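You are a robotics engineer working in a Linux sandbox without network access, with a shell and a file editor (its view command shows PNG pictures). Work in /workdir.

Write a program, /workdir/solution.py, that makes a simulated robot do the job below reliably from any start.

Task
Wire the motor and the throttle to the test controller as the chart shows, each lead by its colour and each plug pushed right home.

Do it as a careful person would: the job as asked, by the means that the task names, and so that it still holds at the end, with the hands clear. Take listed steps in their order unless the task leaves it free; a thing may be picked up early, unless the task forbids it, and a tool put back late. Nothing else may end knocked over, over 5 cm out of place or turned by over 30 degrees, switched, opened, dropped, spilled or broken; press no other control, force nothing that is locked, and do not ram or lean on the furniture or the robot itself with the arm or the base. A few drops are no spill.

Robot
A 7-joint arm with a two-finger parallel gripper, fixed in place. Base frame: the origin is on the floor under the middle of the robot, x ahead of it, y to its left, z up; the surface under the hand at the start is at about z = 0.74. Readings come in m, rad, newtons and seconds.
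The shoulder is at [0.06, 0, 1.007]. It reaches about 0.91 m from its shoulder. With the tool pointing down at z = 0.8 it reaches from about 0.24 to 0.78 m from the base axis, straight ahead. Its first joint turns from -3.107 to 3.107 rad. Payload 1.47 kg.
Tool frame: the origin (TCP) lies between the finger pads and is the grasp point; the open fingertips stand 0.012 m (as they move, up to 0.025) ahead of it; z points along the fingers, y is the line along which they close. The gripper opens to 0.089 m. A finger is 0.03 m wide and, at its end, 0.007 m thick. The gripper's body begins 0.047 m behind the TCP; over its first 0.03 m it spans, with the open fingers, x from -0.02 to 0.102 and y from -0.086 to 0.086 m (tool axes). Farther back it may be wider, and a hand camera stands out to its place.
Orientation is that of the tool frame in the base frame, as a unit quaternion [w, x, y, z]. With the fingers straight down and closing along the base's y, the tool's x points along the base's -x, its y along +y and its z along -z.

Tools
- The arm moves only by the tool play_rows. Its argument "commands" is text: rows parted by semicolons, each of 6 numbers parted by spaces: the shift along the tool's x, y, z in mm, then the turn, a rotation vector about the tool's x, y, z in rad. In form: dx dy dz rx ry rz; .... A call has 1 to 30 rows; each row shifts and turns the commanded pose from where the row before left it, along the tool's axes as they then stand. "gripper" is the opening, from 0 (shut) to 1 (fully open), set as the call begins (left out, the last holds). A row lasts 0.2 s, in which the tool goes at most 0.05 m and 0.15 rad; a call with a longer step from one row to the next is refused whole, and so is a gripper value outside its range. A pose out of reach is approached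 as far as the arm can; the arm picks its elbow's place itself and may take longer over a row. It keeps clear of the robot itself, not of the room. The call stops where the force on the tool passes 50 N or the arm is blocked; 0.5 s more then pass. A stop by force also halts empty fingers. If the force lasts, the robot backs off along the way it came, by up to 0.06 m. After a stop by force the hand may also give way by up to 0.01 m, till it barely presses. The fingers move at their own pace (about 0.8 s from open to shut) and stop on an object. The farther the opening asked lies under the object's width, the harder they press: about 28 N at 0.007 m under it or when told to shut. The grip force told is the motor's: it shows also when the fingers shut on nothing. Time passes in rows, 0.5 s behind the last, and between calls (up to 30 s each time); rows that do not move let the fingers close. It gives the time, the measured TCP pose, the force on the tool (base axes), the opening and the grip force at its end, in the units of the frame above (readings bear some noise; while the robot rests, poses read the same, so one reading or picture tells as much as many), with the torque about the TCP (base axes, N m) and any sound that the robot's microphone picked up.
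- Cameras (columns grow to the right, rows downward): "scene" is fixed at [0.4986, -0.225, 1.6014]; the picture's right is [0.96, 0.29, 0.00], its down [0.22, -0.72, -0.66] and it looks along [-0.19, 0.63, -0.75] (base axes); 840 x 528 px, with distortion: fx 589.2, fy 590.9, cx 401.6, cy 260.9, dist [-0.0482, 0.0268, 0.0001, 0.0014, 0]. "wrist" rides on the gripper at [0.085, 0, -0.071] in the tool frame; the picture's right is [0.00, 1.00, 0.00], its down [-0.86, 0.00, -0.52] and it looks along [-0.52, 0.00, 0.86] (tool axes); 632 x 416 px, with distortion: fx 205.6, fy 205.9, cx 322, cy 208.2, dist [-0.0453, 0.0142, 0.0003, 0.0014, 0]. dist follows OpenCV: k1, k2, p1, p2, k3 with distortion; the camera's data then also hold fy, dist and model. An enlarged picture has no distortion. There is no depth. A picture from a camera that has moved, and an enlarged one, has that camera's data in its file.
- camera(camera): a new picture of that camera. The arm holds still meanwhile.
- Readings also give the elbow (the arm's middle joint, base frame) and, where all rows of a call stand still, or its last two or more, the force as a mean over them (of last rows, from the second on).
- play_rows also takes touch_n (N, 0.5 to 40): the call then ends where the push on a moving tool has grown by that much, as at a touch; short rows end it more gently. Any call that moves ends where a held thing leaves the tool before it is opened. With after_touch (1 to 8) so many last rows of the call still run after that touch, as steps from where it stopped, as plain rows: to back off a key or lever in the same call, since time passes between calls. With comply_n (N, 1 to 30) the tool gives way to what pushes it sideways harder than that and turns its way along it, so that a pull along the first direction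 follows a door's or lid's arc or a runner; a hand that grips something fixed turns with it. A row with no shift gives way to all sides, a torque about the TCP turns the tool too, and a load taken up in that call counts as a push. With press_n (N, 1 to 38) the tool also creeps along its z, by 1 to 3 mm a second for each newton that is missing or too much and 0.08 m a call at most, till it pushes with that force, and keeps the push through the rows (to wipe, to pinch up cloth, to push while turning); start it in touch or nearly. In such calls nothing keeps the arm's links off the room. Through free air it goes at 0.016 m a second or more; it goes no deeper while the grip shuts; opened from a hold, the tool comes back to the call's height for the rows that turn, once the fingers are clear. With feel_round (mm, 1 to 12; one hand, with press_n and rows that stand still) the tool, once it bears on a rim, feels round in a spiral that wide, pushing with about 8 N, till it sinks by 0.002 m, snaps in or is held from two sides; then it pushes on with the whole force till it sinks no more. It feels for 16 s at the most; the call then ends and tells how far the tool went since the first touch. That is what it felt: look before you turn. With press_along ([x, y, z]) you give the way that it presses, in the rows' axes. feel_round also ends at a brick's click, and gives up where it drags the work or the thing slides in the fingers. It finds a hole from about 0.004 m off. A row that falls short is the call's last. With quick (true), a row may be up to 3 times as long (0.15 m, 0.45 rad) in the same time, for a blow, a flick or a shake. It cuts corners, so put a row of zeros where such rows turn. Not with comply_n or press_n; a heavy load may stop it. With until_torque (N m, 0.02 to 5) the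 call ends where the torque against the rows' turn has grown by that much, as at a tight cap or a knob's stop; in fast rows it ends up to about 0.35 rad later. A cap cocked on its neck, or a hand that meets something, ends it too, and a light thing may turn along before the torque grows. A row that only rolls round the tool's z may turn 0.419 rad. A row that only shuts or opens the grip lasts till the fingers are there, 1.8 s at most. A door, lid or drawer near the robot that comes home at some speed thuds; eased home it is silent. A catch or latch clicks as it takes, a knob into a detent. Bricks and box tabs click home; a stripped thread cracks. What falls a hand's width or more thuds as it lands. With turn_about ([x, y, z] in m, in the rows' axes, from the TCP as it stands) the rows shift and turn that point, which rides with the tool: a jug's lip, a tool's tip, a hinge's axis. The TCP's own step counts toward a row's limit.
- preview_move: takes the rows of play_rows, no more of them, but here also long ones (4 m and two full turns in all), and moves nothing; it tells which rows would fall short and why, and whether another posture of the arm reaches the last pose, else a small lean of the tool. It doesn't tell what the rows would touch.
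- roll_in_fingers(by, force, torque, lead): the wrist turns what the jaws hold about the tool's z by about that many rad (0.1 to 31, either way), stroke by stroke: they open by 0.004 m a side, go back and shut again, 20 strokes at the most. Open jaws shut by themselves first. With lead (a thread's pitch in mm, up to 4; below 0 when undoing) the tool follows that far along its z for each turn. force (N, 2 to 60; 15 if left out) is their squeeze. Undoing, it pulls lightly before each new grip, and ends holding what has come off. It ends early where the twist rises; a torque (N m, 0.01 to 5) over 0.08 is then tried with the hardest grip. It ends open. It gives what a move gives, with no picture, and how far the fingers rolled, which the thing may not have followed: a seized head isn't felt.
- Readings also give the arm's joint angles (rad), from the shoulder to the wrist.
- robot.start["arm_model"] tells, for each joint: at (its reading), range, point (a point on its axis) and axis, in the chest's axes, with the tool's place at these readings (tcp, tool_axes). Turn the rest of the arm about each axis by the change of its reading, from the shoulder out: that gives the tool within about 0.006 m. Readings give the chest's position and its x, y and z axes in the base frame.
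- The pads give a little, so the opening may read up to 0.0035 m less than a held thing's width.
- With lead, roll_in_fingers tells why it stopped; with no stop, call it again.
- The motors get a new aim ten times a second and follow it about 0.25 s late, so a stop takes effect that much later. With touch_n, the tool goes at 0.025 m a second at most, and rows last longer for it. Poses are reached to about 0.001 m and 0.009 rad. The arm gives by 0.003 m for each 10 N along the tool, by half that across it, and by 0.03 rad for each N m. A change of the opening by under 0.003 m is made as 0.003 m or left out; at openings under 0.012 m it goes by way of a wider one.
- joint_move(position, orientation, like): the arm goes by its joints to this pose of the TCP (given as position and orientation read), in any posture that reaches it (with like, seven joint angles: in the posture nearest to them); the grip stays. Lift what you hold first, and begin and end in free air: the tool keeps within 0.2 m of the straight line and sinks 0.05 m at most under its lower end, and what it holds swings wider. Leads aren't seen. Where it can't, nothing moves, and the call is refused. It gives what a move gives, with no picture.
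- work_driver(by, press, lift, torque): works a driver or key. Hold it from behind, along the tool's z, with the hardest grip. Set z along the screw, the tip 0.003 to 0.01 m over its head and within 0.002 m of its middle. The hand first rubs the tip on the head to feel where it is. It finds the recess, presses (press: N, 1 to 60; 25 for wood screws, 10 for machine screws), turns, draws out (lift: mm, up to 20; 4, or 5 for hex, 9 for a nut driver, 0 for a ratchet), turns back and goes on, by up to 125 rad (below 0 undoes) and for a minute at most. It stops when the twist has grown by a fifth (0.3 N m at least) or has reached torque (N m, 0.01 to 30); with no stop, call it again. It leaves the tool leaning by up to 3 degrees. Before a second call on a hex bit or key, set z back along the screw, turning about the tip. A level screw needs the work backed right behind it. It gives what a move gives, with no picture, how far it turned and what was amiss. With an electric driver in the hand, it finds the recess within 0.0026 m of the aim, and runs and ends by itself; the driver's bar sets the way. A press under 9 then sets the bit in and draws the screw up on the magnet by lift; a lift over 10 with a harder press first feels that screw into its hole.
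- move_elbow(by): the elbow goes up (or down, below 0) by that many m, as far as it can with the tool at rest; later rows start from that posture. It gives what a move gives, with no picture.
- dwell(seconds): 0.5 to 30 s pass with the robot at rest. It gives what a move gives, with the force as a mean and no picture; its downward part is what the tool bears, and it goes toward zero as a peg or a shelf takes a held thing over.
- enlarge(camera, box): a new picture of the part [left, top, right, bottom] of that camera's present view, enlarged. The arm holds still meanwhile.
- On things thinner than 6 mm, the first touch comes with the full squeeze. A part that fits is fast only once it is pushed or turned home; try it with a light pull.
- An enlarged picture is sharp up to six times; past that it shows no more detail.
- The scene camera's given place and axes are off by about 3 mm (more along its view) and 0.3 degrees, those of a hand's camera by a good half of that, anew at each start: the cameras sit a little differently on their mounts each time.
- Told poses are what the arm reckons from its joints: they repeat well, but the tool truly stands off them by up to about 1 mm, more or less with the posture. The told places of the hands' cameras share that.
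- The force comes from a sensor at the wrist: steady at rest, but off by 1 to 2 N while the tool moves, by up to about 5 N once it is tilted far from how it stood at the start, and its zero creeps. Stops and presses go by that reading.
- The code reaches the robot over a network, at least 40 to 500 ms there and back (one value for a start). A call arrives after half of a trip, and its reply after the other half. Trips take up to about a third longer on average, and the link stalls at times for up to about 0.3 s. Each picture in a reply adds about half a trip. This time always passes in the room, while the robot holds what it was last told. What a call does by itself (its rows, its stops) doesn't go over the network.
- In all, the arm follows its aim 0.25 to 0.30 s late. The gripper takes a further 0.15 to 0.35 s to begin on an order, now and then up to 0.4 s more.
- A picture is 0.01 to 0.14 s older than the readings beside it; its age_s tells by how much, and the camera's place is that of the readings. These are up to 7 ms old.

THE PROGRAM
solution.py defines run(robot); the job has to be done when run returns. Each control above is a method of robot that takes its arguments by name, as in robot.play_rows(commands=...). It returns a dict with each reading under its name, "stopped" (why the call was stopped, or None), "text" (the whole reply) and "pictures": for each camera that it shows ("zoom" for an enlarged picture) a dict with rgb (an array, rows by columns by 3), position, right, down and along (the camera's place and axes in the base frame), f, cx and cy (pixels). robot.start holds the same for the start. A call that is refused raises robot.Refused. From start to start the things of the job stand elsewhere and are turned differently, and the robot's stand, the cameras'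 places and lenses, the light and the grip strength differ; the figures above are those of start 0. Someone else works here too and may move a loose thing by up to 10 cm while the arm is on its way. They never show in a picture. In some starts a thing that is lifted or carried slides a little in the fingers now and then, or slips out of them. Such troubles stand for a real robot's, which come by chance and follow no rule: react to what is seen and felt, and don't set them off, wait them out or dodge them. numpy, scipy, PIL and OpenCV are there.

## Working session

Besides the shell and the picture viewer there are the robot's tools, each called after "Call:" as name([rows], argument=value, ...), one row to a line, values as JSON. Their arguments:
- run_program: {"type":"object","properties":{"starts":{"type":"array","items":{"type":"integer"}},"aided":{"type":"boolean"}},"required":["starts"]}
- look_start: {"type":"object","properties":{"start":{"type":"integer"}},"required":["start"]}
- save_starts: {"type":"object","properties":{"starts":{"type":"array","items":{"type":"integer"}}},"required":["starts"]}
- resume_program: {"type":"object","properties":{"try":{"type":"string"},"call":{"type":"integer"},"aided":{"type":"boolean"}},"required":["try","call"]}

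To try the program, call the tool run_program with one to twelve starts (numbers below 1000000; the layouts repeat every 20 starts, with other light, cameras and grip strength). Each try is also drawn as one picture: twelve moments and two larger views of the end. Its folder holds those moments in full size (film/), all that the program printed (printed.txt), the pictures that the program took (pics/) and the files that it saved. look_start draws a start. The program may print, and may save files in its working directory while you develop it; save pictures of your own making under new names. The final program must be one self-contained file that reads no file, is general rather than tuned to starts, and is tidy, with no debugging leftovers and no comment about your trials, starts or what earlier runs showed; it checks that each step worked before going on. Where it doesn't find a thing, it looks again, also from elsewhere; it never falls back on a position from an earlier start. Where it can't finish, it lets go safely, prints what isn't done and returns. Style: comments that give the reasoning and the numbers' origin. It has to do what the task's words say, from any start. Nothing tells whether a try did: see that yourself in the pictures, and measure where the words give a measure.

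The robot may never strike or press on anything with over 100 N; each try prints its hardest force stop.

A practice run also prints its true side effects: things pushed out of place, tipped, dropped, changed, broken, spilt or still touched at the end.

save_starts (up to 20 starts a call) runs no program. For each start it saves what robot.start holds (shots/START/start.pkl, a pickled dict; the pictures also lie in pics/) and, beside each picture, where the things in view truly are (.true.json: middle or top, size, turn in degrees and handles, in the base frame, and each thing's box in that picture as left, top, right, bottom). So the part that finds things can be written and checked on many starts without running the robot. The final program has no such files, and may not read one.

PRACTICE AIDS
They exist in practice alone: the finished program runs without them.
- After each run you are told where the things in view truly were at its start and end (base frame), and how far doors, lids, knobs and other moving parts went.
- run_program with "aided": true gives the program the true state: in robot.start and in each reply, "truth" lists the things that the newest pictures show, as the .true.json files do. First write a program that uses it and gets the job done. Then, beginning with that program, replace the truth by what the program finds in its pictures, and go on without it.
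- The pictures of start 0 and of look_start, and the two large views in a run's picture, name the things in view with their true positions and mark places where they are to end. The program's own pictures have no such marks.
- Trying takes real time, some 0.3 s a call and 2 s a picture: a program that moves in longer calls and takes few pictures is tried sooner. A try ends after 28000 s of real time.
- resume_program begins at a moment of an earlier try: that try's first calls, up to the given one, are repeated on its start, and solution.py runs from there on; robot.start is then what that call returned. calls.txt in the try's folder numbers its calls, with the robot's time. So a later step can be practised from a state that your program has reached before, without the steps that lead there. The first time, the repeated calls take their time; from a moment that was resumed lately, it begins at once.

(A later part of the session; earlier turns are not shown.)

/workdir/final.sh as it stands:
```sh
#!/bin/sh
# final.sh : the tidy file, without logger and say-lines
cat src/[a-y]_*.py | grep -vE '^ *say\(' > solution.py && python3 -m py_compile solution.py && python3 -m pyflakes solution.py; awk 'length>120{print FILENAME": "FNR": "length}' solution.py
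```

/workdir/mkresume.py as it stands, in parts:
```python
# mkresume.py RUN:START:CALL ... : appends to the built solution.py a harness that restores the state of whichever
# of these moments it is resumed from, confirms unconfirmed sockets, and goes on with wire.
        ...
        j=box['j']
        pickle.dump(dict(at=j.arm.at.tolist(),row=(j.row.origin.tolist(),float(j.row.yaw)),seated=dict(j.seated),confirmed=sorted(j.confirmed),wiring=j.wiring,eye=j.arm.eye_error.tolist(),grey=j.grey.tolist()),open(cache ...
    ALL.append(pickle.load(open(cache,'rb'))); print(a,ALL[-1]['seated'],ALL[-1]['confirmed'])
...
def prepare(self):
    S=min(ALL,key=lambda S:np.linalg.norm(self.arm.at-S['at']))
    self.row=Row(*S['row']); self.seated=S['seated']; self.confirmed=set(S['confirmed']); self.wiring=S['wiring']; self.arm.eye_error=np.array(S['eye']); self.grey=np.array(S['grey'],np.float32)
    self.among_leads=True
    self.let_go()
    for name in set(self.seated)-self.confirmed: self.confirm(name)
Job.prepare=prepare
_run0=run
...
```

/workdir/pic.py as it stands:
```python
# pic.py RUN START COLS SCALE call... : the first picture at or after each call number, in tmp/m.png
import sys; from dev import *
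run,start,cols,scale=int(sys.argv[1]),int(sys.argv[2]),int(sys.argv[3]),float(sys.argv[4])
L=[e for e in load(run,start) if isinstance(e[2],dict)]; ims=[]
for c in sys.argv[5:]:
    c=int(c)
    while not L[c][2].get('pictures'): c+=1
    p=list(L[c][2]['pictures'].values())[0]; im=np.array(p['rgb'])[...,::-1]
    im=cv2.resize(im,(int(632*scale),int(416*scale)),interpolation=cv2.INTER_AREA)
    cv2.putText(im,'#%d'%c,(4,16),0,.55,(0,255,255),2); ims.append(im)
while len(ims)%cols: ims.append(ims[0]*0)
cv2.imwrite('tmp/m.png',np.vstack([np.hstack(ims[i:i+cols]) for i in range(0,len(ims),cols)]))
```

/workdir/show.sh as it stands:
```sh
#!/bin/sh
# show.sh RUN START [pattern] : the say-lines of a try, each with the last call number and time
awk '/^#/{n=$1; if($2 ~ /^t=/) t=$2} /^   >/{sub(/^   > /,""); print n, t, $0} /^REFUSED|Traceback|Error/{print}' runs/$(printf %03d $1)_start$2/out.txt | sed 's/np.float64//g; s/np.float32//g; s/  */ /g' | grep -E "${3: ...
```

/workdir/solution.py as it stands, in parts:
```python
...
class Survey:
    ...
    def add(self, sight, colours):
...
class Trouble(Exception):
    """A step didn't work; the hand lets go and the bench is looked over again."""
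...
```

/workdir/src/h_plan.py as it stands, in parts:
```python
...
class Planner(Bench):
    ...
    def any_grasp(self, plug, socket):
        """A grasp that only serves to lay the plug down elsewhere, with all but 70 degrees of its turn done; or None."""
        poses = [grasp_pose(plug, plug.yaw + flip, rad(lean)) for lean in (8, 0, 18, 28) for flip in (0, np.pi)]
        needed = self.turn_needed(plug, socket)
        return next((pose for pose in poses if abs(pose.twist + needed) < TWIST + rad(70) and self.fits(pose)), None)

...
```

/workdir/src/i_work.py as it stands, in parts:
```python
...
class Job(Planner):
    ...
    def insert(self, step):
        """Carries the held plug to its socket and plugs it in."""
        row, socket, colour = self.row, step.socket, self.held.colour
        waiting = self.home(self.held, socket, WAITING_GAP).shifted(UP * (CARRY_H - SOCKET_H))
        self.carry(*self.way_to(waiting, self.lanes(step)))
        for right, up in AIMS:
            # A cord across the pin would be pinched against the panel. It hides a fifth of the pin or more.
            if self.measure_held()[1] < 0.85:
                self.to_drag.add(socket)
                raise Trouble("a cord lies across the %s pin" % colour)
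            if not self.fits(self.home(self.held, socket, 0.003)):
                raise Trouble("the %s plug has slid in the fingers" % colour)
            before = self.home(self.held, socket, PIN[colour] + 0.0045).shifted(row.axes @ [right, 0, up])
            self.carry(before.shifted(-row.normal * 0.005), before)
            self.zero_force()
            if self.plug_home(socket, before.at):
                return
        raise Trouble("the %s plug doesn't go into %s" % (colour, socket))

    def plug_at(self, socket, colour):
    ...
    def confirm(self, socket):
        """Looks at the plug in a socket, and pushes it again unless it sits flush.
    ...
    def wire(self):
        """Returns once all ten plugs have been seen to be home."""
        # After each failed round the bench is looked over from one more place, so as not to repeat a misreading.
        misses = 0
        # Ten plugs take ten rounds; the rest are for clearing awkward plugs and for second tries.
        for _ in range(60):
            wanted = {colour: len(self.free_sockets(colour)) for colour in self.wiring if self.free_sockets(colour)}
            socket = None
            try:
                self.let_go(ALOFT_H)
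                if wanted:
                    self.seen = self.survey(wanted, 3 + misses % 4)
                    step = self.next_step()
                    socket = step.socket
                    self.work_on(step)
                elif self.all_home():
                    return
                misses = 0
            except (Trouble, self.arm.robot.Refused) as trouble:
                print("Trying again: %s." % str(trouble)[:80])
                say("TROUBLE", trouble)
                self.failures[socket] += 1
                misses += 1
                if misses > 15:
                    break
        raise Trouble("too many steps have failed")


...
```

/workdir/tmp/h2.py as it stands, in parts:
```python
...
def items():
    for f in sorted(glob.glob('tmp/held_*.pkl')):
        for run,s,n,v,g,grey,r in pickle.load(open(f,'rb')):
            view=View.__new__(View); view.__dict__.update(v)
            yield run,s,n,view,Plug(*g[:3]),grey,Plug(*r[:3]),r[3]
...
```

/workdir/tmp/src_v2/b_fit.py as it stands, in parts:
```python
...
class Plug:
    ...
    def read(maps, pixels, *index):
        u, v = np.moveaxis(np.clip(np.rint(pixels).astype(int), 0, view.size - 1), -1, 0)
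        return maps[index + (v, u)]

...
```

```bash
cd /workdir; python3 - <<'EOF'
p='src/h_plan.py'; s=open(p).read()
s=s.replace('"""A grasp that only serves to lay the plug down elsewhere, with all but 70 degrees of its turn done; or None."""','"""A grasp that only serves to lay the plug down elsewhere, with at most 70 degrees left to turn; or None."""')
open(p,'w').write(s)
s=open('mkresume.py').read()
s=s.replace("confirmed=sorted(j.confirmed)","confirmed={k:float(v) for k,v in j.confirmed.items()}").replace("self.confirmed=set(S['confirmed'])","self.confirmed=S['confirmed']").replace("    for name in set(self.seated)-self.confirmed: self.confirm(name)\n","")
open('mkresume.py','w').write(s)
EOF
grep -n "^#6[45][0-9] \|^#71[0-5] " runs/038_start717/out.txt | cut -c1-130; sed -n '656,657p;714,716p' runs/038_start717/calls.txt; head -3 runs/038_start717/calls.txt; ./build.sh; export OMP_NUM_THREADS=1 OPENBLAS_NUM_THREADS=1; timeout 570 python3 mkresume.py 38:717:656 38:717:714
```

```text
935:#640 t=1207.0 {'commands': '1 rows', 'gripper': 0.30337078651685395} p=[-0.0092, 0.5339, 0.8294] F=[-1.2, 0.1, 0.0] T=[-0.04, 
936:#641 t=1214.8 {'commands': '10 rows', 'touch_n': 3} p=[-0.0099, 0.5341, 1.0007] F=[-0.9, 0.0, 0.0] T=[-0.03, -0.11, 0.0] w=0.0
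937:#642 t=1216.9 {'position': [0.08036449178275465, 0.6003528018372797, 1.0258603335357896], 'orientation': [np.float64(-0.059904
938:#643 t=1218.6 {'commands': '2 rows', 'gripper': 1.0} p=[0.0802, 0.5997, 1.0263] F=[-0.8, 0.0, 0.2] T=[-0.04, -0.09, -0.02] w=0
939:#644 t=1219.6 {'commands': '1 rows'} p=[0.0802, 0.5997, 1.0263] F=[-0.8, -0.2, 0.1] T=[-0.01, -0.09, -0.01] w=0.0887 g=0.0 J=[
940:#645 enlarge {'camera': 'wrist', 'box': [136, 56, 508, 301]} 
941:#646 t=1222.8 {'position': [0.25727635213882705, 0.35296203065663606, 1.0258603335357896], 'orientation': [np.float64(-0.05990
942:#647 t=1225.2 {'commands': '4 rows', 'gripper': 1.0} p=[0.2587, 0.3517, 1.026] F=[-0.7, -0.1, 0.2] T=[-0.02, -0.08, -0.02] w=0
943:#648 t=1226.1 {'commands': '1 rows'} p=[0.2586, 0.3518, 1.0259] F=[-0.8, -0.1, 0.3] T=[-0.02, -0.08, -0.02] w=0.0887 g=0.0 J=[
944:#649 enlarge {'camera': 'wrist', 'box': [135, 57, 507, 302]} 
945:#650 t=1229.2 {'position': [0.5048602539396447, 0.17632055316880751, 1.0258603335357896], 'orientation': [np.float64(-0.059904
946:#651 t=1230.3 {'commands': '2 rows', 'gripper': 1.0} p=[0.5038, 0.1764, 1.0258] F=[-0.7, 0.0, 0.5] T=[-0.04, -0.06, -0.01] w=0
947:#652 t=1231.3 {'commands': '1 rows'} p=[0.5039, 0.1764, 1.0259] F=[-0.7, 0.2, 0.5] T=[-0.07, -0.07, -0.02] w=0.0887 g=0.1 J=[0
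948:#653 enlarge {'camera': 'wrist', 'box': [137, 56, 508, 301]} 
951:#654 t=1235.4 {'position': [0.04559807128454167, 0.568043669291879, 1.0], 'orientation': [np.float64(-0.12303940446089369), np
952:#655 t=1237.9 {'commands': '9 rows', 'gripper': 0.30337078651685395} p=[0.0454, 0.5666, 0.823] F=[-1.6, -0.1, 0.1] T=[-0.01, -
953:#656 t=1238.9 {'commands': '1 rows'} p=[0.0455, 0.5666, 0.8233] F=[-1.6, -0.1, -0.1] T=[-0.01, -0.21, 0.04] w=0.0264 g=0.0 J=[
954:#657 enlarge {'camera': 'wrist', 'box': [219, 111, 429, 250]} 
957:#658 t=1243.0 {'commands': '8 rows', 'gripper': 0.30337078651685395} p=[0.0167, 0.542, 0.7867] F=[-1.3, 0.1, -0.3] T=[-0.05, -
958:#659 t=1244.1 {'commands': '2 rows'} p=[0.0179, 0.5416, 0.7865] F=[-1.5, 0.0, -0.3] T=[-0.03, -0.19, 0.04] w=0.0264 g=0.2 J=[1
1055:#710 t=1329.4 {'commands': '3 rows', 'touch_n': 3} p=[0.3445, 0.4842, 0.8136] F=[-3.6, -1.7, 1.1] T=[-0.05, -0.03, 0.03] w=0.
1058:#711 t=1332.0 {'commands': '9 rows', 'touch_n': 5} p=[0.3162, 0.466, 0.8201] F=[-0.5, -0.3, 0.3] T=[0.0, -0.02, 0.0] w=0.0267
1059:#712 t=1333.3 {'commands': '2 rows', 'touch_n': 3} p=[0.3164, 0.4662, 0.8293] F=[-0.7, -0.3, 0.8] T=[-0.01, -0.04, -0.01] w=0
1060:#713 t=1336.1 {'commands': '5 rows', 'gripper': 0.30337078651685395, 'touch_n': 5} p=[0.2981, 0.437, 0.8347] F=[-0.6, 0.0, 0.
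1061:#714 t=1337.0 {'commands': '1 rows'} p=[0.2982, 0.437, 0.8347] F=[-0.6, 0.0, 0.6] T=[-0.04, -0.03, -0.02] w=0.0267 g=0.0 J=[1
1062:#715 enlarge {'camera': 'wrist', 'box': [259, 104, 385, 187]} 
656 1238.9 s play_rows
657 1239.2 s enlarge
714 1337.0 s play_rows
715 1337.2 s enlarge
716 1346.6 s play_rows
1 3.4 s joint_move
2 5.1 s play_rows
3 6.1 s play_rows
38:717:656 {'U': 'yellow', 'W': 'blue', 'B': 'blue', 'motor HALL': 'white', 'C': 'green', 'V': 'green', 'HALL': 'white', 'SPEED': 'red', 'OUT': 'red'} {'U': 0.0008728149802492803, 'W': 0.0008056593482882054, 'B': 0.0008005911148651775, 'motor HALL': 0.0007637569016519198, 'C': 0.00046982829259846796, 'V': 0.0008873328857512884, 'HALL': 0.00045826728558050634, 'SPEED': 0.0004975546579571951, 'OUT': 0.0008451765567183234}
38:717:714 {'U': 'yellow', 'W': 'blue', 'B': 'blue', 'motor HALL': 'white', 'C': 'green', 'V': 'green', 'HALL': 'white', 'SPEED': 'red', 'OUT': 'red', 'A': 'yellow'} {'U': 0.0008728149802492803, 'W': 0.0008056593482882054, 'B': 0.0008005911148651775, 'motor HALL': 0.0007637569016519198, 'C': 0.00046982829259846796, 'V': 0.0008873328857512884, 'HALL': 0.00045826728558050634, 'SPEED': 0.0004975546579571951, 'OUT': 0.0008451765567183234}
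```

Call:
resume_program(try="038_start717", call=656)

```text
start 717: the program ran to its end; ended at 1459 s after 112 calls; force stops 0; side effects: none; picture: runs/039_start717/film.png
truly, at the start (base frame, m): yellow lead middle [0.153, 0.412, 0.743]; yellow plug middle [0.183, 0.531, 0.747], turned -32.0 degrees; yellow plug middle [0.251, 0.488, 0.747], turned -33.0 degrees; green lead middle [0.014, 0.706, 0.743]; green plug middle [0.116, 0.775, 0.747], turned -74.0 degrees; green plug middle [0.138, 0.698, 0.747], turned -74.0 degrees; blue lead middle [0.187, 0.406, 0.744]; blue plug middle [0.298, 0.467, 0.747], turned -77.0 degrees; blue plug middle [0.307, 0.385, 0.747], turned -81.0 degrees; white lead middle [0.412, 0.208, 0.743]; white plug middle [0.395, 0.332, 0.747], turned -11.0 degrees; white plug middle [0.474, 0.317, 0.747], turned -11.0 degrees; red lead middle [0.476, 0.043, 0.743]; red plug middle [0.471, 0.169, 0.747], turned -16.0 degrees; red plug middle [0.548, 0.147, 0.747], turned -16.0 degrees
truly, at the end (base frame, m): yellow lead middle [0.224, 0.486, 0.777]; yellow plug middle [0.208, 0.634, 0.78], turned -44.0 degrees; yellow plug middle [0.352, 0.49, 0.78], turned 139.0 degrees; green lead middle [0.251, 0.461, 0.761]; green plug middle [0.239, 0.603, 0.78], turned -47.0 degrees; green plug middle [0.414, 0.429, 0.78], turned -46.0 degrees; blue lead middle [0.233, 0.465, 0.759]; blue plug middle [0.27, 0.572, 0.779], turned -46.0 degrees; blue plug middle [0.383, 0.459, 0.78], turned -46.0 degrees; white lead middle [0.3, 0.392, 0.76]; white plug middle [0.303, 0.542, 0.78], turned -45.0 degrees; white plug middle [0.446, 0.399, 0.78], turned -45.0 degrees; red lead middle [0.424, 0.256, 0.76];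 red plug middle [0.478, 0.368, 0.78], turned -45.0 degrees; red plug middle [0.54, 0.306, 0.78], turned -45.0 degrees; wiring chart middle [0.699, 0.595, 0.928], turned -51.0 degrees
All ten plugs are home.
```

Call:
resume_program(try="038_start717", call=714)

```text
start 717: the program ran to its end; ended at 1672 s after 193 calls; force stops 0; side effects: none; picture: runs/040_start717/film.png
truly, at the start (base frame, m): yellow lead middle [0.153, 0.412, 0.743]; yellow plug middle [0.183, 0.531, 0.747], turned -32.0 degrees; yellow plug middle [0.251, 0.488, 0.747], turned -33.0 degrees; green lead middle [0.014, 0.706, 0.743]; green plug middle [0.116, 0.775, 0.747], turned -74.0 degrees; green plug middle [0.138, 0.698, 0.747], turned -74.0 degrees; blue lead middle [0.187, 0.406, 0.744]; blue plug middle [0.298, 0.467, 0.747], turned -77.0 degrees; blue plug middle [0.307, 0.385, 0.747], turned -81.0 degrees; white lead middle [0.412, 0.208, 0.743]; white plug middle [0.395, 0.332, 0.747], turned -11.0 degrees; white plug middle [0.474, 0.317, 0.747], turned -11.0 degrees; red lead middle [0.476, 0.043, 0.743]; red plug middle [0.471, 0.169, 0.747], turned -16.0 degrees; red plug middle [0.548, 0.147, 0.747], turned -16.0 degrees
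truly, at the end (base frame, m): yellow lead middle [0.216, 0.492, 0.769]; yellow plug middle [0.208, 0.634, 0.78], turned -44.0 degrees; yellow plug middle [0.352, 0.491, 0.78], turned -45.0 degrees; green lead middle [0.255, 0.452, 0.761]; green plug middle [0.239, 0.603, 0.78], turned -45.0 degrees; green plug middle [0.414, 0.428, 0.78], turned -46.0 degrees; blue lead middle [0.235, 0.46, 0.759]; blue plug middle [0.27, 0.572, 0.78], turned -46.0 degrees; blue plug middle [0.383, 0.459, 0.78], turned -46.0 degrees; white lead middle [0.293, 0.401, 0.76]; white plug middle [0.303, 0.542, 0.78], turned -45.0 degrees; white plug middle [0.446, 0.399, 0.78], turned -45.0 degrees; red lead middle [0.424, 0.256, 0.76]; red plug middle [0.478, 0.368, 0.78], turned -45.0 degrees; red plug middle [0.54, 0.306, 0.78], turned -45.0 degrees; wiring chart middle [0.699, 0.595, 0.928], turned -51.0 degrees
Trying again: the yellow plug isn't home in A.
All ten plugs are home.
```

```bash
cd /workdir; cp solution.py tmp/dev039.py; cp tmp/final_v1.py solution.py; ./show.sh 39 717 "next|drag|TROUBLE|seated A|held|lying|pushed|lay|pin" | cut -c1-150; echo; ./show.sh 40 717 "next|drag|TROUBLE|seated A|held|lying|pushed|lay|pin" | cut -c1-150
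```

```text
#16 t=1268.4 next yellow A [-0.306 -0.222 0.007] 174 None False 1.0
#20 t=1275.3 lying yellow [-0.3047 -0.22 0.0091] [ -8.5 0.7 168.8] 1.0 0.83 1.0 None
#27 t=1287.8 held [0.2 0.2 1.2] [0.1 5.8 0.2] 0.82 1.0
#27 t=1287.8 own top 1.0 pin 0.42
#27 t=1287.8 lay True
#45 t=1333.6 next yellow A [-0.257 -0.21 0.007] -72 None False 1.0
#49 t=1341.8 lying yellow [-0.2535 -0.2107 0.0101] [ -4.3 -5.5 -67.8] 1.0 0.87 1.0 None
#54 t=1351.9 held [ 0.4 -0.6 2.1] [-0. -7. 0.] 0.79 1.0
#54 t=1351.9 own top 1.0 pin 1.0
#57 t=1370.0 held [-0.9 0.7 0.3] [-0.1 0.2 -0.1] 0.73 1.0
#57 t=1370.0 own top 1.0 pin 1.0
#73 t=1391.8 pushed 16.5 15.0 31 snap False left [ 0.6 -4.8 0. ] off line [ 0.3 -0.4]
#79 t=1406.6 seated A [-0.1 -0.5 0.3] 0.94 1.0 True 0.61
#96 t=1434.6 seated A [ 0.3 -0.3 0.3] 0.94 1.0 True 0.54

#20 t=1366.0 seated A [-2.3 0.4 -0.1] 0.87 1.0 False 3.05
#37 t=1387.2 pushed 3.6 2.3 39 False left [ 2.3 -6.4 -0.7] off line [-0.1 0. ]
#45 t=1399.5 seated A [-2.1 0.1 -0.4] 0.87 1.0 False 2.76
#63 t=1427.3 pushed 3.6 2.1 38 False left [ 1.8 -9.4 1.1] off line [0.4 0. ]
#71 t=1439.4 seated A [-2.1 0. -0.2] 0.93 1.0 False 2.81
#78 t=1459.3 TROUBLE the yellow plug isn't home in A
#98 t=1498.0 next yellow A [-0.053 -0.111 0.007] 78 None False 1.0
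#98 t=1498.0 drag score -3.25 128
#103 t=1508.0 drag yellow [-0.057 -0.186 0.002] [-0.177 0.031 0. ] 0.98 -0.002 0.997
#127 t=1557.3 next yellow A [-0.086 -0.106 0.007] 36 None False 1.0
#131 t=1564.9 lying yellow [-0.0865 -0.107 0.0099] [-13. -2. 35.4] 1.0 0.9 1.0 None
#136 t=1575.1 held [-0.2 0.5 0.4] [-0.8 0.4 -0.3] 0.71 1.0
#136 t=1575.1 own top 1.0 pin 1.0
#138 t=1584.3 held [-0.4 -0.5 0. ] [-0.2 0. 0.3] 0.75 1.0
#138 t=1584.3 own top 1.0 pin 1.0
#154 t=1605.8 pushed 15.3 14.1 31 snap False left [ 1.4 -4.5 0. ] off line [0.3 0. ]
#160 t=1620.2 seated A [ 0.2 -0.4 0.2] 0.93 1.0 False 0.52
#177 t=1646.7 seated A [ 0.1 -0.1 0.3] 0.92 1.0 False 0.5
```

```bash
cd /workdir; python3 pic.py 39 717 4 0.6 27 36 57 96; cp tmp/m.png tmp/m1.png; python3 pic.py 40 717 4 0.6 88 120 138 177; python3 -c "
import cv2,numpy as np
cv2.imwrite('tmp/m.png',np.vstack([cv2.imread('tmp/m1.png'),cv2.imread('tmp/m.png')]))"
```

```text
(no output)
```

View /workdir/tmp/m.png

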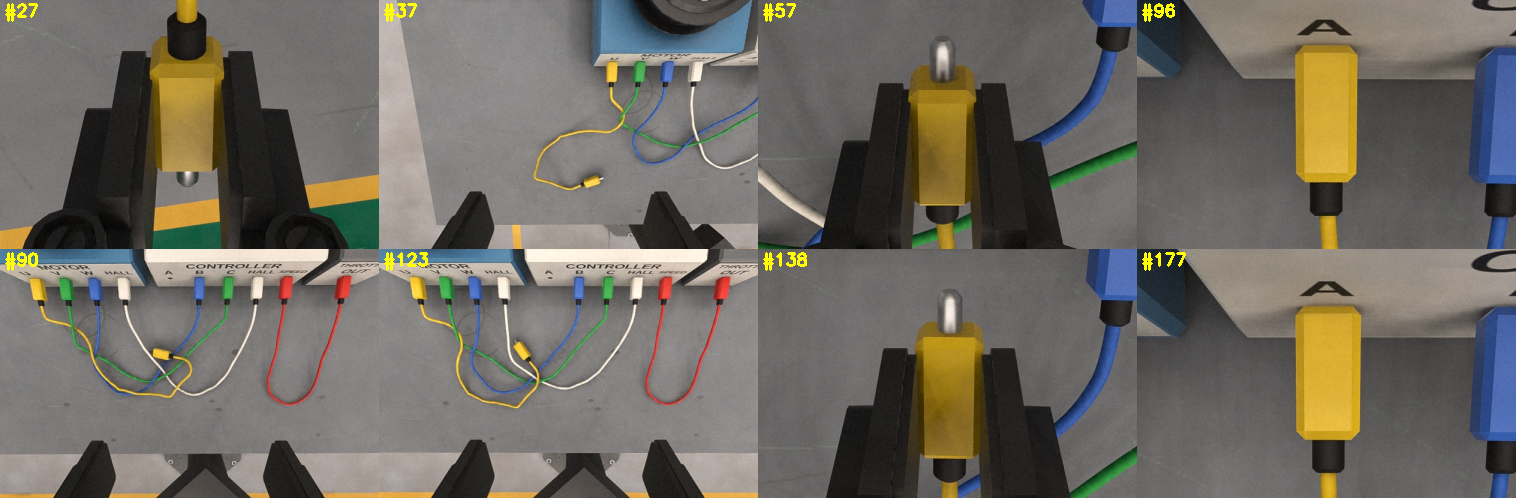

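```bash
cd /workdir; python3 - <<'EOF'
p='src/i_work.py'; s=open(p).read()
a='''        raise Trouble("the %s plug doesn't go into %s" % (colour, socket))
'''
assert s.count(a)==1
s=s.replace(a,'''        # Taken again as it is, the plug would miss in the same way.
        self.to_drag.add(socket)
'''+a)
a='''                if misses > 15:
'''
s=s.replace(a,'''                # By now each of the four surveys has been tried four times.
'''+a)
open(p,'w').write(s)
EOF
./final.sh 2>&1 | grep -v pyflakes; python3 - <<'EOF'
import ast,re,builtins,collections
s=open('/workdir/solution.py').read(); t=ast.parse(s)
words=collections.Counter(re.findall(r'[A-Za-z_]\w*',s))
defs=[n.name for n in ast.walk(t) if isinstance(n,(ast.FunctionDef,ast.ClassDef))]+[x.id for n in t.body if isinstance(n,ast.Assign) for x in ast.walk(n.targets[0]) if isinstance(x,ast.Name)]
print('unused',[d for d in defs if words[d]<2])
bound=set(dir(builtins))|set(defs)|{n.id for n in ast.walk(t) if isinstance(n,ast.Name) and isinstance(n.ctx,ast.Store)}|{a.arg for a in ast.walk(t) if isinstance(a,ast.arg)}|{(a.asname or a.name) for a in ast.walk(t) if isinstance(a,ast.alias)}|{h.name for h in ast.walk(t) if isinstance(h,ast.ExceptHandler)}
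print('undefined',{n.id for n in ast.walk(t) if isinstance(n,ast.Name)}-bound)
for f in ast.walk(t):
    if isinstance(f,ast.FunctionDef):
        st={n.id for n in ast.walk(f) if isinstance(n,ast.Name) and isinstance(n.ctx,ast.Store)}; ld={n.id for n in ast.walk(f) if isinstance(n,ast.Name) and isinstance(n.ctx,ast.Load)}
        if st-ld-{'_'}: print('unused local',f.name,st-ld-{'_'})
attrs={n.attr for n in ast.walk(t) if isinstance(n,ast.Attribute) and isinstance(n.value,ast.Name) and n.value.id=='self'}
stored={n.attr for n in ast.walk(t) if isinstance(n,ast.Attribute) and isinstance(n.ctx,ast.Store)}
print('unknown attrs',attrs-stored-set(defs))
EOF
grep -nE "say|open\(|pickle|truth|\btrial|\bstart [0-9]|earlier run|debug" solution.py; wc -l solution.py; cp solution.py tmp/final_v3.py; cp -r src tmp/src_v3
```

```text
unused []
undefined set()
unknown attrs {'CELL'}
509:        def misses(trial):
510:            return np.sum((view.pixels(plug.moved(trial).points(local.mean(1))) - target) * normals, 1) / noise
606:        def misses(trial):
607:            off_line = np.sum((view.pixels(at + (lines.mean(1) - trial) @ axes.T) - target) * normals, 1)
608:            return np.r_[off_line * (height > 0.02), trial / 0.02]
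655:        trial, out = Row(row.origin + x[:3], row.yaw + x[3]), []
657:            q = (trial.socket(name) - view.at) @ view.axes @ turn(x[4:])
1903 solution.py
```

Call:
run_program(starts=[800,801,802,803,804,805,806,807,808,812,816,817])

```text
start 800: the program ran to its end; ended at 980 s after 568 calls; force stops 0; side effects: none; picture: runs/041_start800/film.png
truly, at the start (base frame, m): yellow lead middle [0.158, 0.416, 0.743]; yellow plug middle [0.151, 0.54, 0.747], turned -16.0 degrees; yellow plug middle [0.228, 0.518, 0.747], turned -16.0 degrees; green lead middle [0.08, 0.54, 0.743]; green plug middle [0.106, 0.66, 0.747], turned -31.0 degrees; green plug middle [0.175, 0.619, 0.747], turned -31.0 degrees; blue lead middle [0.259, 0.378, 0.746]; blue plug middle [0.327, 0.479, 0.747], turned -55.0 degrees; blue plug middle [0.373, 0.414, 0.747], turned -55.0 degrees; white lead middle [0.279, 0.252, 0.743]; white plug middle [0.324, 0.369, 0.747], turned -40.0 degrees; white plug middle [0.386, 0.317, 0.747], turned -40.0 degrees; red lead middle [0.445, 0.135, 0.743]; red plug middle [0.514, 0.24, 0.747], turned -52.0 degrees; red plug middle [0.564, 0.177, 0.747], turned -52.0 degrees
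truly, at the end (base frame, m): yellow lead middle [0.17, 0.522, 0.759]; yellow plug middle [0.173, 0.669, 0.78], turned -44.0 degrees; yellow plug middle [0.316, 0.526, 0.78], turned -45.0 degrees; green lead middle [0.223, 0.479, 0.763]; green plug middle [0.204, 0.638, 0.78], turned -45.0 degrees; green plug middle [0.379, 0.464, 0.78], turned -45.0 degrees; blue lead middle [0.214, 0.476, 0.762]; blue plug middle [0.235, 0.607, 0.78], turned -45.0 degrees; blue plug middle [0.347, 0.495, 0.78], turned -45.0 degrees; white lead middle [0.261, 0.43, 0.76]; white plug middle [0.267, 0.577, 0.78], turned -44.0 degrees; white plug middle [0.411, 0.434, 0.78], turned -45.0 degrees; red lead middle [0.388, 0.292, 0.76]; red plug middle [0.442, 0.403, 0.78], turned -45.0 degrees; red plug middle [0.504, 0.342, 0.78], turned -45.0 degrees; wiring chart middle [0.583, 0.694, 0.928], turned -48.0 degrees
All ten plugs are home.

start 801: the program ran to its end; ended at 982 s after 543 calls; force stops 0; side effects: none; picture: runs/041_start801/film.png
truly, at the start (base frame, m): yellow lead middle [0.242, 0.323, 0.743]; yellow plug middle [0.234, 0.447, 0.747], turned -15.0 degrees; yellow plug middle [0.311, 0.426, 0.747], turned -15.0 degrees; green lead middle [0.113, 0.599, 0.743]; green plug middle [0.206, 0.681, 0.747], turned -67.0 degrees; green plug middle [0.237, 0.607, 0.747], turned -67.0 degrees; blue lead middle [0.343, 0.231, 0.743]; blue plug middle [0.401, 0.341, 0.747], turned -46.0 degrees; blue plug middle [0.456, 0.283, 0.747], turned -46.0 degrees; white lead middle [0.45, 0.169, 0.743]; white plug middle [0.539, 0.257, 0.747], turned -64.0 degrees; white plug middle [0.574, 0.186, 0.747], turned -64.0 degrees; red lead middle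 [0.662, 0.063, 0.743]; red plug middle [0.691, 0.185, 0.747], turned -32.0 degrees; red plug middle [0.759, 0.143, 0.747], turned -32.0 degrees
truly, at the end (base frame, m): yellow lead middle [0.277, 0.415, 0.759]; yellow plug middle [0.279, 0.563, 0.78], turned -45.0 degrees; yellow plug middle [0.422, 0.42, 0.78], turned -45.0 degrees; green lead middle [0.325, 0.378, 0.763]; green plug middle [0.31, 0.532, 0.78], turned -45.0 degrees; green plug middle [0.485, 0.358, 0.78], turned -45.0 degrees; blue lead middle [0.316, 0.369, 0.758]; blue plug middle [0.341, 0.501, 0.78], turned -45.0 degrees; blue plug middle [0.454, 0.389, 0.78], turned -45.0 degrees; white lead middle [0.369, 0.323, 0.76]; white plug middle [0.373, 0.471, 0.78], turned -44.0 degrees; white plug middle [0.517, 0.328, 0.78], turned -45.0 degrees; red lead middle [0.495, 0.185, 0.759]; red plug middle [0.549, 0.297, 0.78], turned -45.0 degrees; red plug middle [0.61, 0.236, 0.78], turned -45.0 degrees; wiring chart middle [0.757, 0.514, 0.928], turned -48.0 degrees
All ten plugs are home.

start 802: the program ran to its end; ended at 1057 s after 632 calls; force stops 0; side effects: none; picture: runs/041_start802/film.png
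truly, at the start (base frame, m): yellow lead middle [0.342, 0.313, 0.744]; yellow plug middle [0.462, 0.285, 0.747], turned -122.0 degrees; yellow plug middle [0.42, 0.217, 0.747], turned -122.0 degrees; green lead middle [0.436, 0.42, 0.743]; green plug middle [0.551, 0.466, 0.747], turned -87.0 degrees; green plug middle [0.555, 0.387, 0.747], turned -86.0 degrees; blue lead middle [0.386, 0.237, 0.743]; blue plug middle [0.509, 0.226, 0.747], turned -114.0 degrees; blue plug middle [0.477, 0.153, 0.747], turned -114.0 degrees; white lead middle [0.307, 0.021, 0.743]; white plug middle [0.416, 0.082, 0.747], turned -79.0 degrees; white plug middle [0.431, 0.004, 0.747], turned -79.0 degrees; red lead middle [0.381, -0.208, 0.743]; red plug middle [0.485, -0.138, 0.747], turned -74.0 degrees; red plug middle [0.507, -0.215, 0.747], turned -74.0 degrees
truly, at the end (base frame, m): yellow lead middle [0.438, 0.254, 0.761]; yellow plug middle [0.546, 0.351, 0.78], turned -90.0 degrees; yellow plug middle [0.545, 0.149, 0.78], turned -93.0 degrees; green lead middle [0.446, 0.185, 0.764]; green plug middle [0.546, 0.307, 0.78], turned -90.0 degrees; green plug middle [0.546, 0.06, 0.78], turned -90.0 degrees; blue lead middle [0.435, 0.182, 0.758]; blue plug middle [0.546, 0.263, 0.78], turned -90.0 degrees; blue plug middle [0.546, 0.104, 0.78], turned -90.0 degrees; white lead middle [0.439, 0.118, 0.761]; white plug middle [0.547, 0.219, 0.78], turned -90.0 degrees; white plug middle [0.547, 0.016, 0.78], turned -90.0 degrees; red lead middle [0.431, -0.069, 0.76]; red plug middle [0.548, -0.028, 0.78], turned -90.0 degrees; red plug middle [0.548, -0.115, 0.78], turned -90.0 degrees; wiring chart middle [0.858, 0.006, 0.928], turned -95.0 degrees
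All ten plugs are home.

start 803: the program ran to its end; ended at 1127 s after 564 calls; force stops 0; side effects: none; picture: runs/041_start803/film.png
truly, at the start (base frame, m): yellow lead middle [0.197, 0.496, 0.743]; yellow plug middle [0.297, 0.568, 0.747], turned -73.0 degrees; yellow plug middle [0.321, 0.491, 0.747], turned -73.0 degrees; green lead middle [0.158, 0.727, 0.743]; green plug middle [0.256, 0.802, 0.747], turned -72.0 degrees; green plug middle [0.281, 0.726, 0.747], turned -72.0 degrees; blue lead middle [0.363, 0.406, 0.743]; blue plug middle [0.415, 0.518, 0.747], turned -44.0 degrees; blue plug middle [0.473, 0.463, 0.747], turned -44.0 degrees; white lead middle [0.437, 0.253, 0.743]; white plug middle [0.525, 0.342, 0.747], turned -63.0 degrees; white plug middle [0.561, 0.271, 0.747], turned -63.0 degrees; red lead middle [0.636, 0.115, 0.743]; red plug middle [0.63, 0.241, 0.747], turned -16.0 degrees; red plug middle [0.707, 0.219, 0.747], turned -16.0 degrees
truly, at the end (base frame, m): yellow lead middle [0.324, 0.521, 0.762]; yellow plug middle [0.314, 0.669, 0.78], turned -45.0 degrees; yellow plug middle [0.458, 0.526, 0.78], turned -45.0 degrees; green lead middle [0.36, 0.486, 0.76]; green plug middle [0.345, 0.638, 0.78], turned -45.0 degrees; green plug middle [0.52, 0.464, 0.78], turned -45.0 degrees; blue lead middle [0.347, 0.49, 0.76]; blue plug middle [0.376, 0.607, 0.78], turned -45.0 degrees; blue plug middle [0.489, 0.495, 0.78], turned -45.0 degrees; white lead middle [0.404, 0.429, 0.76]; white plug middle [0.409, 0.578, 0.78], turned -45.0 degrees; white plug middle [0.552, 0.434, 0.78], turned -45.0 degrees; red lead middle [0.53, 0.291, 0.76]; red plug middle [0.584, 0.403, 0.78], turned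 -45.0 degrees; red plug middle [0.645, 0.342, 0.78], turned -45.0 degrees
All ten plugs are home.

start 804: the program ran to its end; ended at 1002 s after 560 calls; force stops 0; side effects: none; picture: runs/041_start804/film.png
truly, at the start (base frame, m): yellow lead middle [0.279, 0.489, 0.743]; yellow plug middle [0.351, 0.595, 0.747], turned -59.0 degrees; yellow plug middle [0.392, 0.526, 0.747], turned -59.0 degrees; green lead middle [0.123, 0.544, 0.743]; green plug middle [0.23, 0.606, 0.747], turned -79.0 degrees; green plug middle [0.246, 0.528, 0.747], turned -79.0 degrees; blue lead middle [0.397, 0.353, 0.743]; blue plug middle [0.476, 0.448, 0.747], turned -59.0 degrees; blue plug middle [0.518, 0.38, 0.747], turned -59.0 degrees; white lead middle [0.36, 0.273, 0.744]; white plug middle [0.444, 0.367, 0.747], turned -60.0 degrees; white plug middle [0.483, 0.297, 0.747], turned -60.0 degrees; red lead middle [0.732, 0.083, 0.743]; red plug middle [0.761, 0.206, 0.747], turned -32.0 degrees; red plug middle [0.829, 0.164, 0.747], turned -32.0 degrees
truly, at the end (base frame, m): yellow lead middle [0.352, 0.483, 0.759]; yellow plug middle [0.35, 0.634, 0.78], turned -45.0 degrees; yellow plug middle [0.493, 0.491, 0.78], turned -45.0 degrees; green lead middle [0.396, 0.446, 0.764]; green plug middle [0.381, 0.603, 0.78], turned -45.0 degrees; green plug middle [0.555, 0.429, 0.78], turned -45.0 degrees; blue lead middle [0.388, 0.438, 0.76]; blue plug middle [0.412, 0.572, 0.78], turned -45.0 degrees; blue plug middle [0.524, 0.46, 0.78], turned -45.0 degrees; white lead middle [0.438, 0.395, 0.76]; white plug middle [0.444, 0.542, 0.78], turned -45.0 degrees; white plug middle [0.588, 0.399, 0.78], turned -45.0 degrees; red lead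 middle [0.566, 0.256, 0.759]; red plug middle [0.619, 0.368, 0.78], turned -45.0 degrees; red plug middle [0.681, 0.306, 0.78], turned -45.0 degrees
All ten plugs are home.

start 805: the program ran to its end; ended at 1003 s after 539 calls; force stops 0; side effects: none; picture: runs/041_start805/film.png
truly, at the start (base frame, m): yellow lead middle [0.285, 0.357, 0.743]; yellow plug middle [0.341, 0.467, 0.747], turned -46.0 degrees; yellow plug middle [0.397, 0.41, 0.747], turned -46.0 degrees; green lead middle [0.162, 0.544, 0.743]; green plug middle [0.263, 0.616, 0.747], turned -73.0 degrees; green plug middle [0.286, 0.54, 0.747], turned -73.0 degrees; blue lead middle [0.381, 0.227, 0.743]; blue plug middle [0.456, 0.325, 0.747], turned -56.0 degrees; blue plug middle [0.501, 0.258, 0.747], turned -56.0 degrees; white lead middle [0.49, 0.194, 0.743]; white plug middle [0.591, 0.273, 0.747], turned -75.0 degrees; white plug middle [0.612, 0.196, 0.747], turned -75.0 degrees; red lead middle [0.647, 0.078, 0.743]; red plug middle [0.739, 0.164, 0.747], turned -66.0 degrees; red plug middle [0.772, 0.091, 0.747], turned -66.0 degrees
truly, at the end (base frame, m): yellow lead middle [0.347, 0.416, 0.759]; yellow plug middle [0.35, 0.563, 0.78], turned -45.0 degrees; yellow plug middle [0.493, 0.42, 0.78], turned -45.0 degrees; green lead middle [0.396, 0.377, 0.764]; green plug middle [0.381, 0.532, 0.779], turned -45.0 degrees; green plug middle [0.555, 0.358, 0.78], turned -45.0 degrees; blue lead middle [0.389, 0.367, 0.758]; blue plug middle [0.412, 0.501, 0.78], turned -45.0 degrees; blue plug middle [0.524, 0.389, 0.78], turned -45.0 degrees; white lead middle [0.442, 0.32, 0.76]; white plug middle [0.444, 0.471, 0.78], turned -45.0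 degrees; white plug middle [0.588, 0.328, 0.78], turned -46.0 degrees; red lead middle [0.565, 0.185, 0.76]; red plug middle [0.619, 0.297, 0.78], turned -45.0 degrees; red plug middle [0.681, 0.236, 0.78], turned -45.0 degrees; wiring chart middle [0.866, 0.54, 0.928], turned -41.0 degrees
All ten plugs are home.

start 806: the program ran to its end; ended at 929 s after 535 calls; force stops 0; side effects: none; picture: runs/041_start806/film.png
truly, at the start (base frame, m): yellow lead middle [0.215, 0.488, 0.743]; yellow plug middle [0.245, 0.608, 0.747], turned -33.0 degrees; yellow plug middle [0.312, 0.565, 0.747], turned -33.0 degrees; green lead middle [0.058, 0.683, 0.743]; green plug middle [0.084, 0.804, 0.747], turned -31.0 degrees; green plug middle [0.153, 0.763, 0.747], turned -31.0 degrees; blue lead middle [0.343, 0.364, 0.743]; blue plug middle [0.348, 0.486, 0.747], turned -20.0 degrees; blue plug middle [0.423, 0.461, 0.747], turned -19.0 degrees; white lead middle [0.388, 0.262, 0.744]; white plug middle [0.383, 0.391, 0.747], turned -13.0 degrees; white plug middle [0.462, 0.361, 0.747], turned -19.0 degrees; red lead middle [0.459, 0.217, 0.744]; red plug middle [0.533, 0.316, 0.747], turned -56.0 degrees; red plug middle [0.58, 0.256, 0.747], turned -59.0 degrees
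truly, at the end (base frame, m): yellow lead middle [0.205, 0.557, 0.759]; yellow plug middle [0.208, 0.705, 0.78], turned -45.0 degrees; yellow plug middle [0.352, 0.561, 0.78], turned -45.0 degrees; green lead middle [0.255, 0.518, 0.764]; green plug middle [0.239, 0.674, 0.78], turned -45.0 degrees; green plug middle [0.414, 0.499, 0.78], turned -45.0 degrees; blue lead middle [0.249, 0.507, 0.758]; blue plug middle [0.27, 0.642, 0.78], turned -45.0 degrees; blue plug middle [0.383, 0.53, 0.78], turned -45.0 degrees; white lead middle [0.298, 0.464, 0.761]; white plug middle [0.303, 0.613, 0.78], turned -44.0 degrees; white plug middle [0.446, 0.469, 0.78], turned -45.0 degrees; red lead middle [0.424, 0.327, 0.76]; red plug middle [0.478, 0.439, 0.78], turned -45.0 degrees; red plug middle [0.539, 0.377, 0.78], turned -45.0 degrees
All ten plugs are home.

start 807: the program ran to its end; ended at 1026 s after 531 calls; force stops 0; side effects: none; picture: runs/041_start807/film.png
truly, at the start (base frame, m): yellow lead middle [0.141, 0.421, 0.75]; yellow plug middle [0.197, 0.509, 0.747], turned -46.0 degrees; yellow plug middle [0.253, 0.452, 0.747], turned -46.0 degrees; green lead middle [0.031, 0.408, 0.741]; green plug middle [0.084, 0.521, 0.747], turned -44.0 degrees; green plug middle [0.141, 0.464, 0.747], turned -44.0 degrees; blue lead middle [0.264, 0.279, 0.743]; blue plug middle [0.323, 0.388, 0.747], turned -47.0 degrees; blue plug middle [0.377, 0.33, 0.747], turned -47.0 degrees; white lead middle [0.377, 0.209, 0.743]; white plug middle [0.449, 0.311, 0.747], turned -54.0 degrees; white plug middle [0.496, 0.246, 0.747], turned -54.0 degrees; red lead middle [0.569, 0.094, 0.743]; red plug middle [0.584, 0.219, 0.747], turned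 -26.0 degrees; red plug middle [0.656, 0.185, 0.747], turned -26.0 degrees
truly, at the end (base frame, m): yellow lead middle [0.202, 0.505, 0.762]; yellow plug middle [0.208, 0.634, 0.78], turned -45.0 degrees; yellow plug middle [0.352, 0.491, 0.78], turned -45.0 degrees; green lead middle [0.256, 0.446, 0.761]; green plug middle [0.239, 0.603, 0.78], turned -45.0 degrees; green plug middle [0.414, 0.429, 0.78], turned -46.0 degrees; blue lead middle [0.249, 0.437, 0.758]; blue plug middle [0.27, 0.572, 0.78], turned -45.0 degrees; blue plug middle [0.383, 0.46, 0.78], turned -45.0 degrees; white lead middle [0.298, 0.393, 0.761]; white plug middle [0.303, 0.542, 0.78], turned -45.0 degrees; white plug middle [0.446, 0.398, 0.78], turned -45.0 degrees; red lead middle [0.424, 0.256, 0.76]; red plug middle [0.478, 0.368, 0.78], turned -45.0 degrees; red plug middle [0.539, 0.306, 0.78], turned -45.0 degrees
All ten plugs are home.

start 808: the program ran to its end; ended at 1067 s after 607 calls; force stops 1, the hardest at 50 N; side effects: none; picture: runs/041_start808/film.png
truly, at the start (base frame, m): yellow lead middle [0.351, 0.291, 0.743]; yellow plug middle [0.425, 0.384, 0.747], turned -54.0 degrees; yellow plug middle [0.475, 0.324, 0.747], turned -63.0 degrees; green lead middle [0.309, 0.398, 0.743]; green plug middle [0.343, 0.522, 0.747], turned -26.0 degrees; green plug middle [0.404, 0.468, 0.747], turned -28.0 degrees; blue lead middle [0.478, 0.291, 0.743]; blue plug middle [0.541, 0.397, 0.747], turned -52.0 degrees; blue plug middle [0.594, 0.336, 0.747], turned -49.0 degrees; white lead middle [0.485, 0.17, 0.743]; white plug middle [0.55, 0.277, 0.747], turned -50.0 degrees; white plug middle [0.602, 0.216, 0.747], turned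 -50.0 degrees; red lead middle [0.705, 0.013, 0.743]; red plug middle [0.722, 0.138, 0.747], turned -26.0 degrees; red plug middle [0.794, 0.102, 0.747], turned -26.0 degrees
truly, at the end (base frame, m): yellow lead middle [0.381, 0.452, 0.759]; yellow plug middle [0.385, 0.599, 0.78], turned -45.0 degrees; yellow plug middle [0.528, 0.455, 0.78], turned -45.0 degrees; green lead middle [0.432, 0.41, 0.762]; green plug middle [0.416, 0.567, 0.78], turned -44.0 degrees; green plug middle [0.59, 0.393, 0.78], turned -46.0 degrees; blue lead middle [0.423, 0.404, 0.759]; blue plug middle [0.447, 0.536, 0.78], turned -45.0 degrees; blue plug middle [0.56, 0.424, 0.78], turned -45.0 degrees; white lead middle [0.474, 0.358, 0.762]; white plug middle [0.48, 0.507, 0.78], turned -44.0 degrees; white plug middle [0.623, 0.363, 0.78], turned -45.0 degrees; red lead middle [0.601, 0.221, 0.76]; red plug middle [0.655, 0.333, 0.78], turned -45.0 degrees; red plug middle [0.716, 0.271, 0.78], turned -45.0 degrees; wiring chart middle [0.867, 0.589, 0.928], turned -35.0 degrees
Trying again: the fingers didn't close on the yellow plug alone.
All ten plugs are home.

start 812: the program ran to its end; ended at 1340 s after 622 calls; force stops 0; side effects: none; picture: runs/041_start812/film.png
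truly, at the start (base frame, m): yellow lead middle [0.188, 0.443, 0.744]; yellow plug middle [0.232, 0.558, 0.747], turned -39.0 degrees; yellow plug middle [0.294, 0.506, 0.747], turned -41.0 degrees; green lead middle [0.018, 0.466, 0.743]; green plug middle [0.08, 0.573, 0.747], turned -49.0 degrees; green plug middle [0.133, 0.513, 0.747], turned -49.0 degrees; blue lead middle [0.231, 0.375, 0.744]; blue plug middle [0.324, 0.455, 0.747], turned -66.0 degrees; blue plug middle [0.356, 0.383, 0.747], turned -70.0 degrees; white lead middle [0.443, 0.18, 0.743]; white plug middle [0.453, 0.3, 0.747], turned -18.0 degrees; white plug middle [0.529, 0.276, 0.747], turned -18.0 degrees; red lead middle [0.499, 0.057, 0.743]; red plug middle [0.493, 0.183, 0.747], turned -16.0 degrees; red plug middle [0.57, 0.161, 0.747], turned -16.0 degrees
truly, at the end (base frame, m): yellow lead middle [0.216, 0.48, 0.762]; yellow plug middle [0.208, 0.634, 0.78], turned -45.0 degrees; yellow plug middle [0.352, 0.491, 0.78], turned -45.0 degrees; green lead middle [0.257, 0.445, 0.761]; green plug middle [0.24, 0.603, 0.78], turned -45.0 degrees; green plug middle [0.414, 0.428, 0.78], turned -45.0 degrees; blue lead middle [0.244, 0.442, 0.756]; blue plug middle [0.271, 0.572, 0.78], turned -45.0 degrees; blue plug middle [0.383, 0.459, 0.78], turned -45.0 degrees; white lead middle [0.296, 0.397, 0.761]; white plug middle [0.303, 0.542, 0.78], turned -45.0 degrees; white plug middle [0.446, 0.399, 0.78], turned -45.0 degrees; red lead middle [0.424, 0.256, 0.76]; red plug middle [0.478, 0.368, 0.78], turned -45.0 degrees; red plug middle [0.539, 0.306, 0.78], turned -45.0 degrees
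All ten plugs are home.

start 816: the program ran to its end; ended at 1103 s after 533 calls; force stops 0; side effects: none; picture: runs/041_start816/film.png
truly, at the start (base frame, m): yellow lead middle [0.162, 0.395, 0.743]; yellow plug middle [0.205, 0.511, 0.747], turned -40.0 degrees; yellow plug middle [0.267, 0.46, 0.747], turned -40.0 degrees; green lead middle [0.074, 0.623, 0.743]; green plug middle [0.143, 0.726, 0.747], turned -52.0 degrees; green plug middle [0.191, 0.662, 0.747], turned -52.0 degrees; blue lead middle [0.316, 0.309, 0.743]; blue plug middle [0.4, 0.4, 0.747], turned -62.0 degrees; blue plug middle [0.438, 0.33, 0.747], turned -62.0 degrees; white lead middle [0.465, 0.147, 0.744]; white plug middle [0.493, 0.274, 0.747], turned -24.0 degrees; white plug middle [0.561, 0.223, 0.747], turned -32.0 degrees; red lead middle [0.546, 0.094, 0.743]; red plug middle [0.62, 0.195, 0.747], turned -52.0 degrees; red plug middle [0.667, 0.132, 0.747], turned -56.0 degrees
truly, at the end (base frame, m): yellow lead middle [0.248, 0.445, 0.761]; yellow plug middle [0.244, 0.599, 0.78], turned -45.0 degrees; yellow plug middle [0.387, 0.455, 0.78], turned -45.0 degrees; green lead middle [0.29, 0.414, 0.762]; green plug middle [0.275, 0.568, 0.78], turned -45.0 degrees; green plug middle [0.449, 0.393, 0.78], turned -45.0 degrees; blue lead middle [0.27, 0.422, 0.76]; blue plug middle [0.306, 0.537, 0.78], turned -45.0 degrees; blue plug middle [0.418, 0.424, 0.78], turned -46.0 degrees; white lead middle [0.334, 0.357, 0.761]; white plug middle [0.338, 0.507, 0.78], turned -44.0 degrees; white plug middle [0.482, 0.363, 0.78], turned -45.0 degrees; red lead middle [0.459, 0.221, 0.76]; red plug middle [0.513, 0.332, 0.78], turned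 -45.0 degrees; red plug middle [0.575, 0.271, 0.78], turned -45.0 degrees; wiring chart middle [0.706, 0.6, 0.928], turned -41.0 degrees
All ten plugs are home.

start 817: the program ran to its end; ended at 1154 s after 568 calls; force stops 0; side effects: none; picture: runs/041_start817/film.png
truly, at the start (base frame, m): yellow lead middle [0.153, 0.412, 0.743]; yellow plug middle [0.183, 0.531, 0.747], turned -32.0 degrees; yellow plug middle [0.251, 0.488, 0.747], turned -33.0 degrees; green lead middle [0.014, 0.706, 0.743]; green plug middle [0.116, 0.775, 0.747], turned -74.0 degrees; green plug middle [0.138, 0.698, 0.747], turned -74.0 degrees; blue lead middle [0.187, 0.406, 0.744]; blue plug middle [0.298, 0.467, 0.747], turned -77.0 degrees; blue plug middle [0.307, 0.385, 0.747], turned -81.0 degrees; white lead middle [0.412, 0.208, 0.743]; white plug middle [0.395, 0.332, 0.747], turned -11.0 degrees; white plug middle [0.473, 0.317, 0.747], turned -11.0 degrees; red lead middle [0.476, 0.044, 0.743]; red plug middle [0.471, 0.169, 0.747], turned -16.0 degrees; red plug middle [0.548, 0.147, 0.747], turned -16.0 degrees
truly, at the end (base frame, m): yellow lead middle [0.215, 0.481, 0.761]; yellow plug middle [0.208, 0.634, 0.78], turned -45.0 degrees; yellow plug middle [0.352, 0.491, 0.78], turned -45.0 degrees; green lead middle [0.254, 0.448, 0.764]; green plug middle [0.239, 0.603, 0.78], turned -45.0 degrees; green plug middle [0.414, 0.428, 0.78], turned -45.0 degrees; blue lead middle [0.246, 0.44, 0.757]; blue plug middle [0.27, 0.572, 0.78], turned -45.0 degrees; blue plug middle [0.383, 0.46, 0.78], turned -45.0 degrees; white lead middle [0.297, 0.394, 0.76]; white plug middle [0.303, 0.542, 0.78], turned -45.0 degrees; white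 plug middle [0.446, 0.399, 0.78], turned -45.0 degrees; red lead middle [0.424, 0.256, 0.76]; red plug middle [0.478, 0.368, 0.78], turned -45.0 degrees; red plug middle [0.539, 0.306, 0.78], turned -45.0 degrees; wiring chart middle [0.698, 0.595, 0.928], turned -51.0 degrees
All ten plugs are home.
```

```bash
cd /workdir; cat tmp/last10.py; python3 tmp/last10.py 041 800 801 802 803 804 805 806 807 808 812 816 817; grep -n -i "stop\|force" runs/041_start808/calls.txt | head; ls runs/041_start808
```

```text
import sys,glob,cv2,numpy as np
run=sys.argv[1]; rows=[]
for st in sys.argv[2:]:
    fs=sorted(glob.glob(f'runs/{run}_start{st}/pics/*_zoom.png'),key=lambda f:int(f.split('/')[-1].split('_')[0]))[-10:]
    ims=[]
    for f in fs:
        im=cv2.imread(f); h,w=im.shape[:2]
        im=im[:, w//2-int(h*0.3):w//2+int(h*0.3)]
        ims.append(cv2.resize(im,(96,160),interpolation=cv2.INTER_AREA))
    r=np.hstack(ims); cv2.putText(r,st,(3,16),0,0.6,(0,0,255),2); rows.append(r)
cv2.imwrite('tmp/m.png',np.vstack(rows))
calls.txt
film
film.png
pics
printed.txt
solution.py
```

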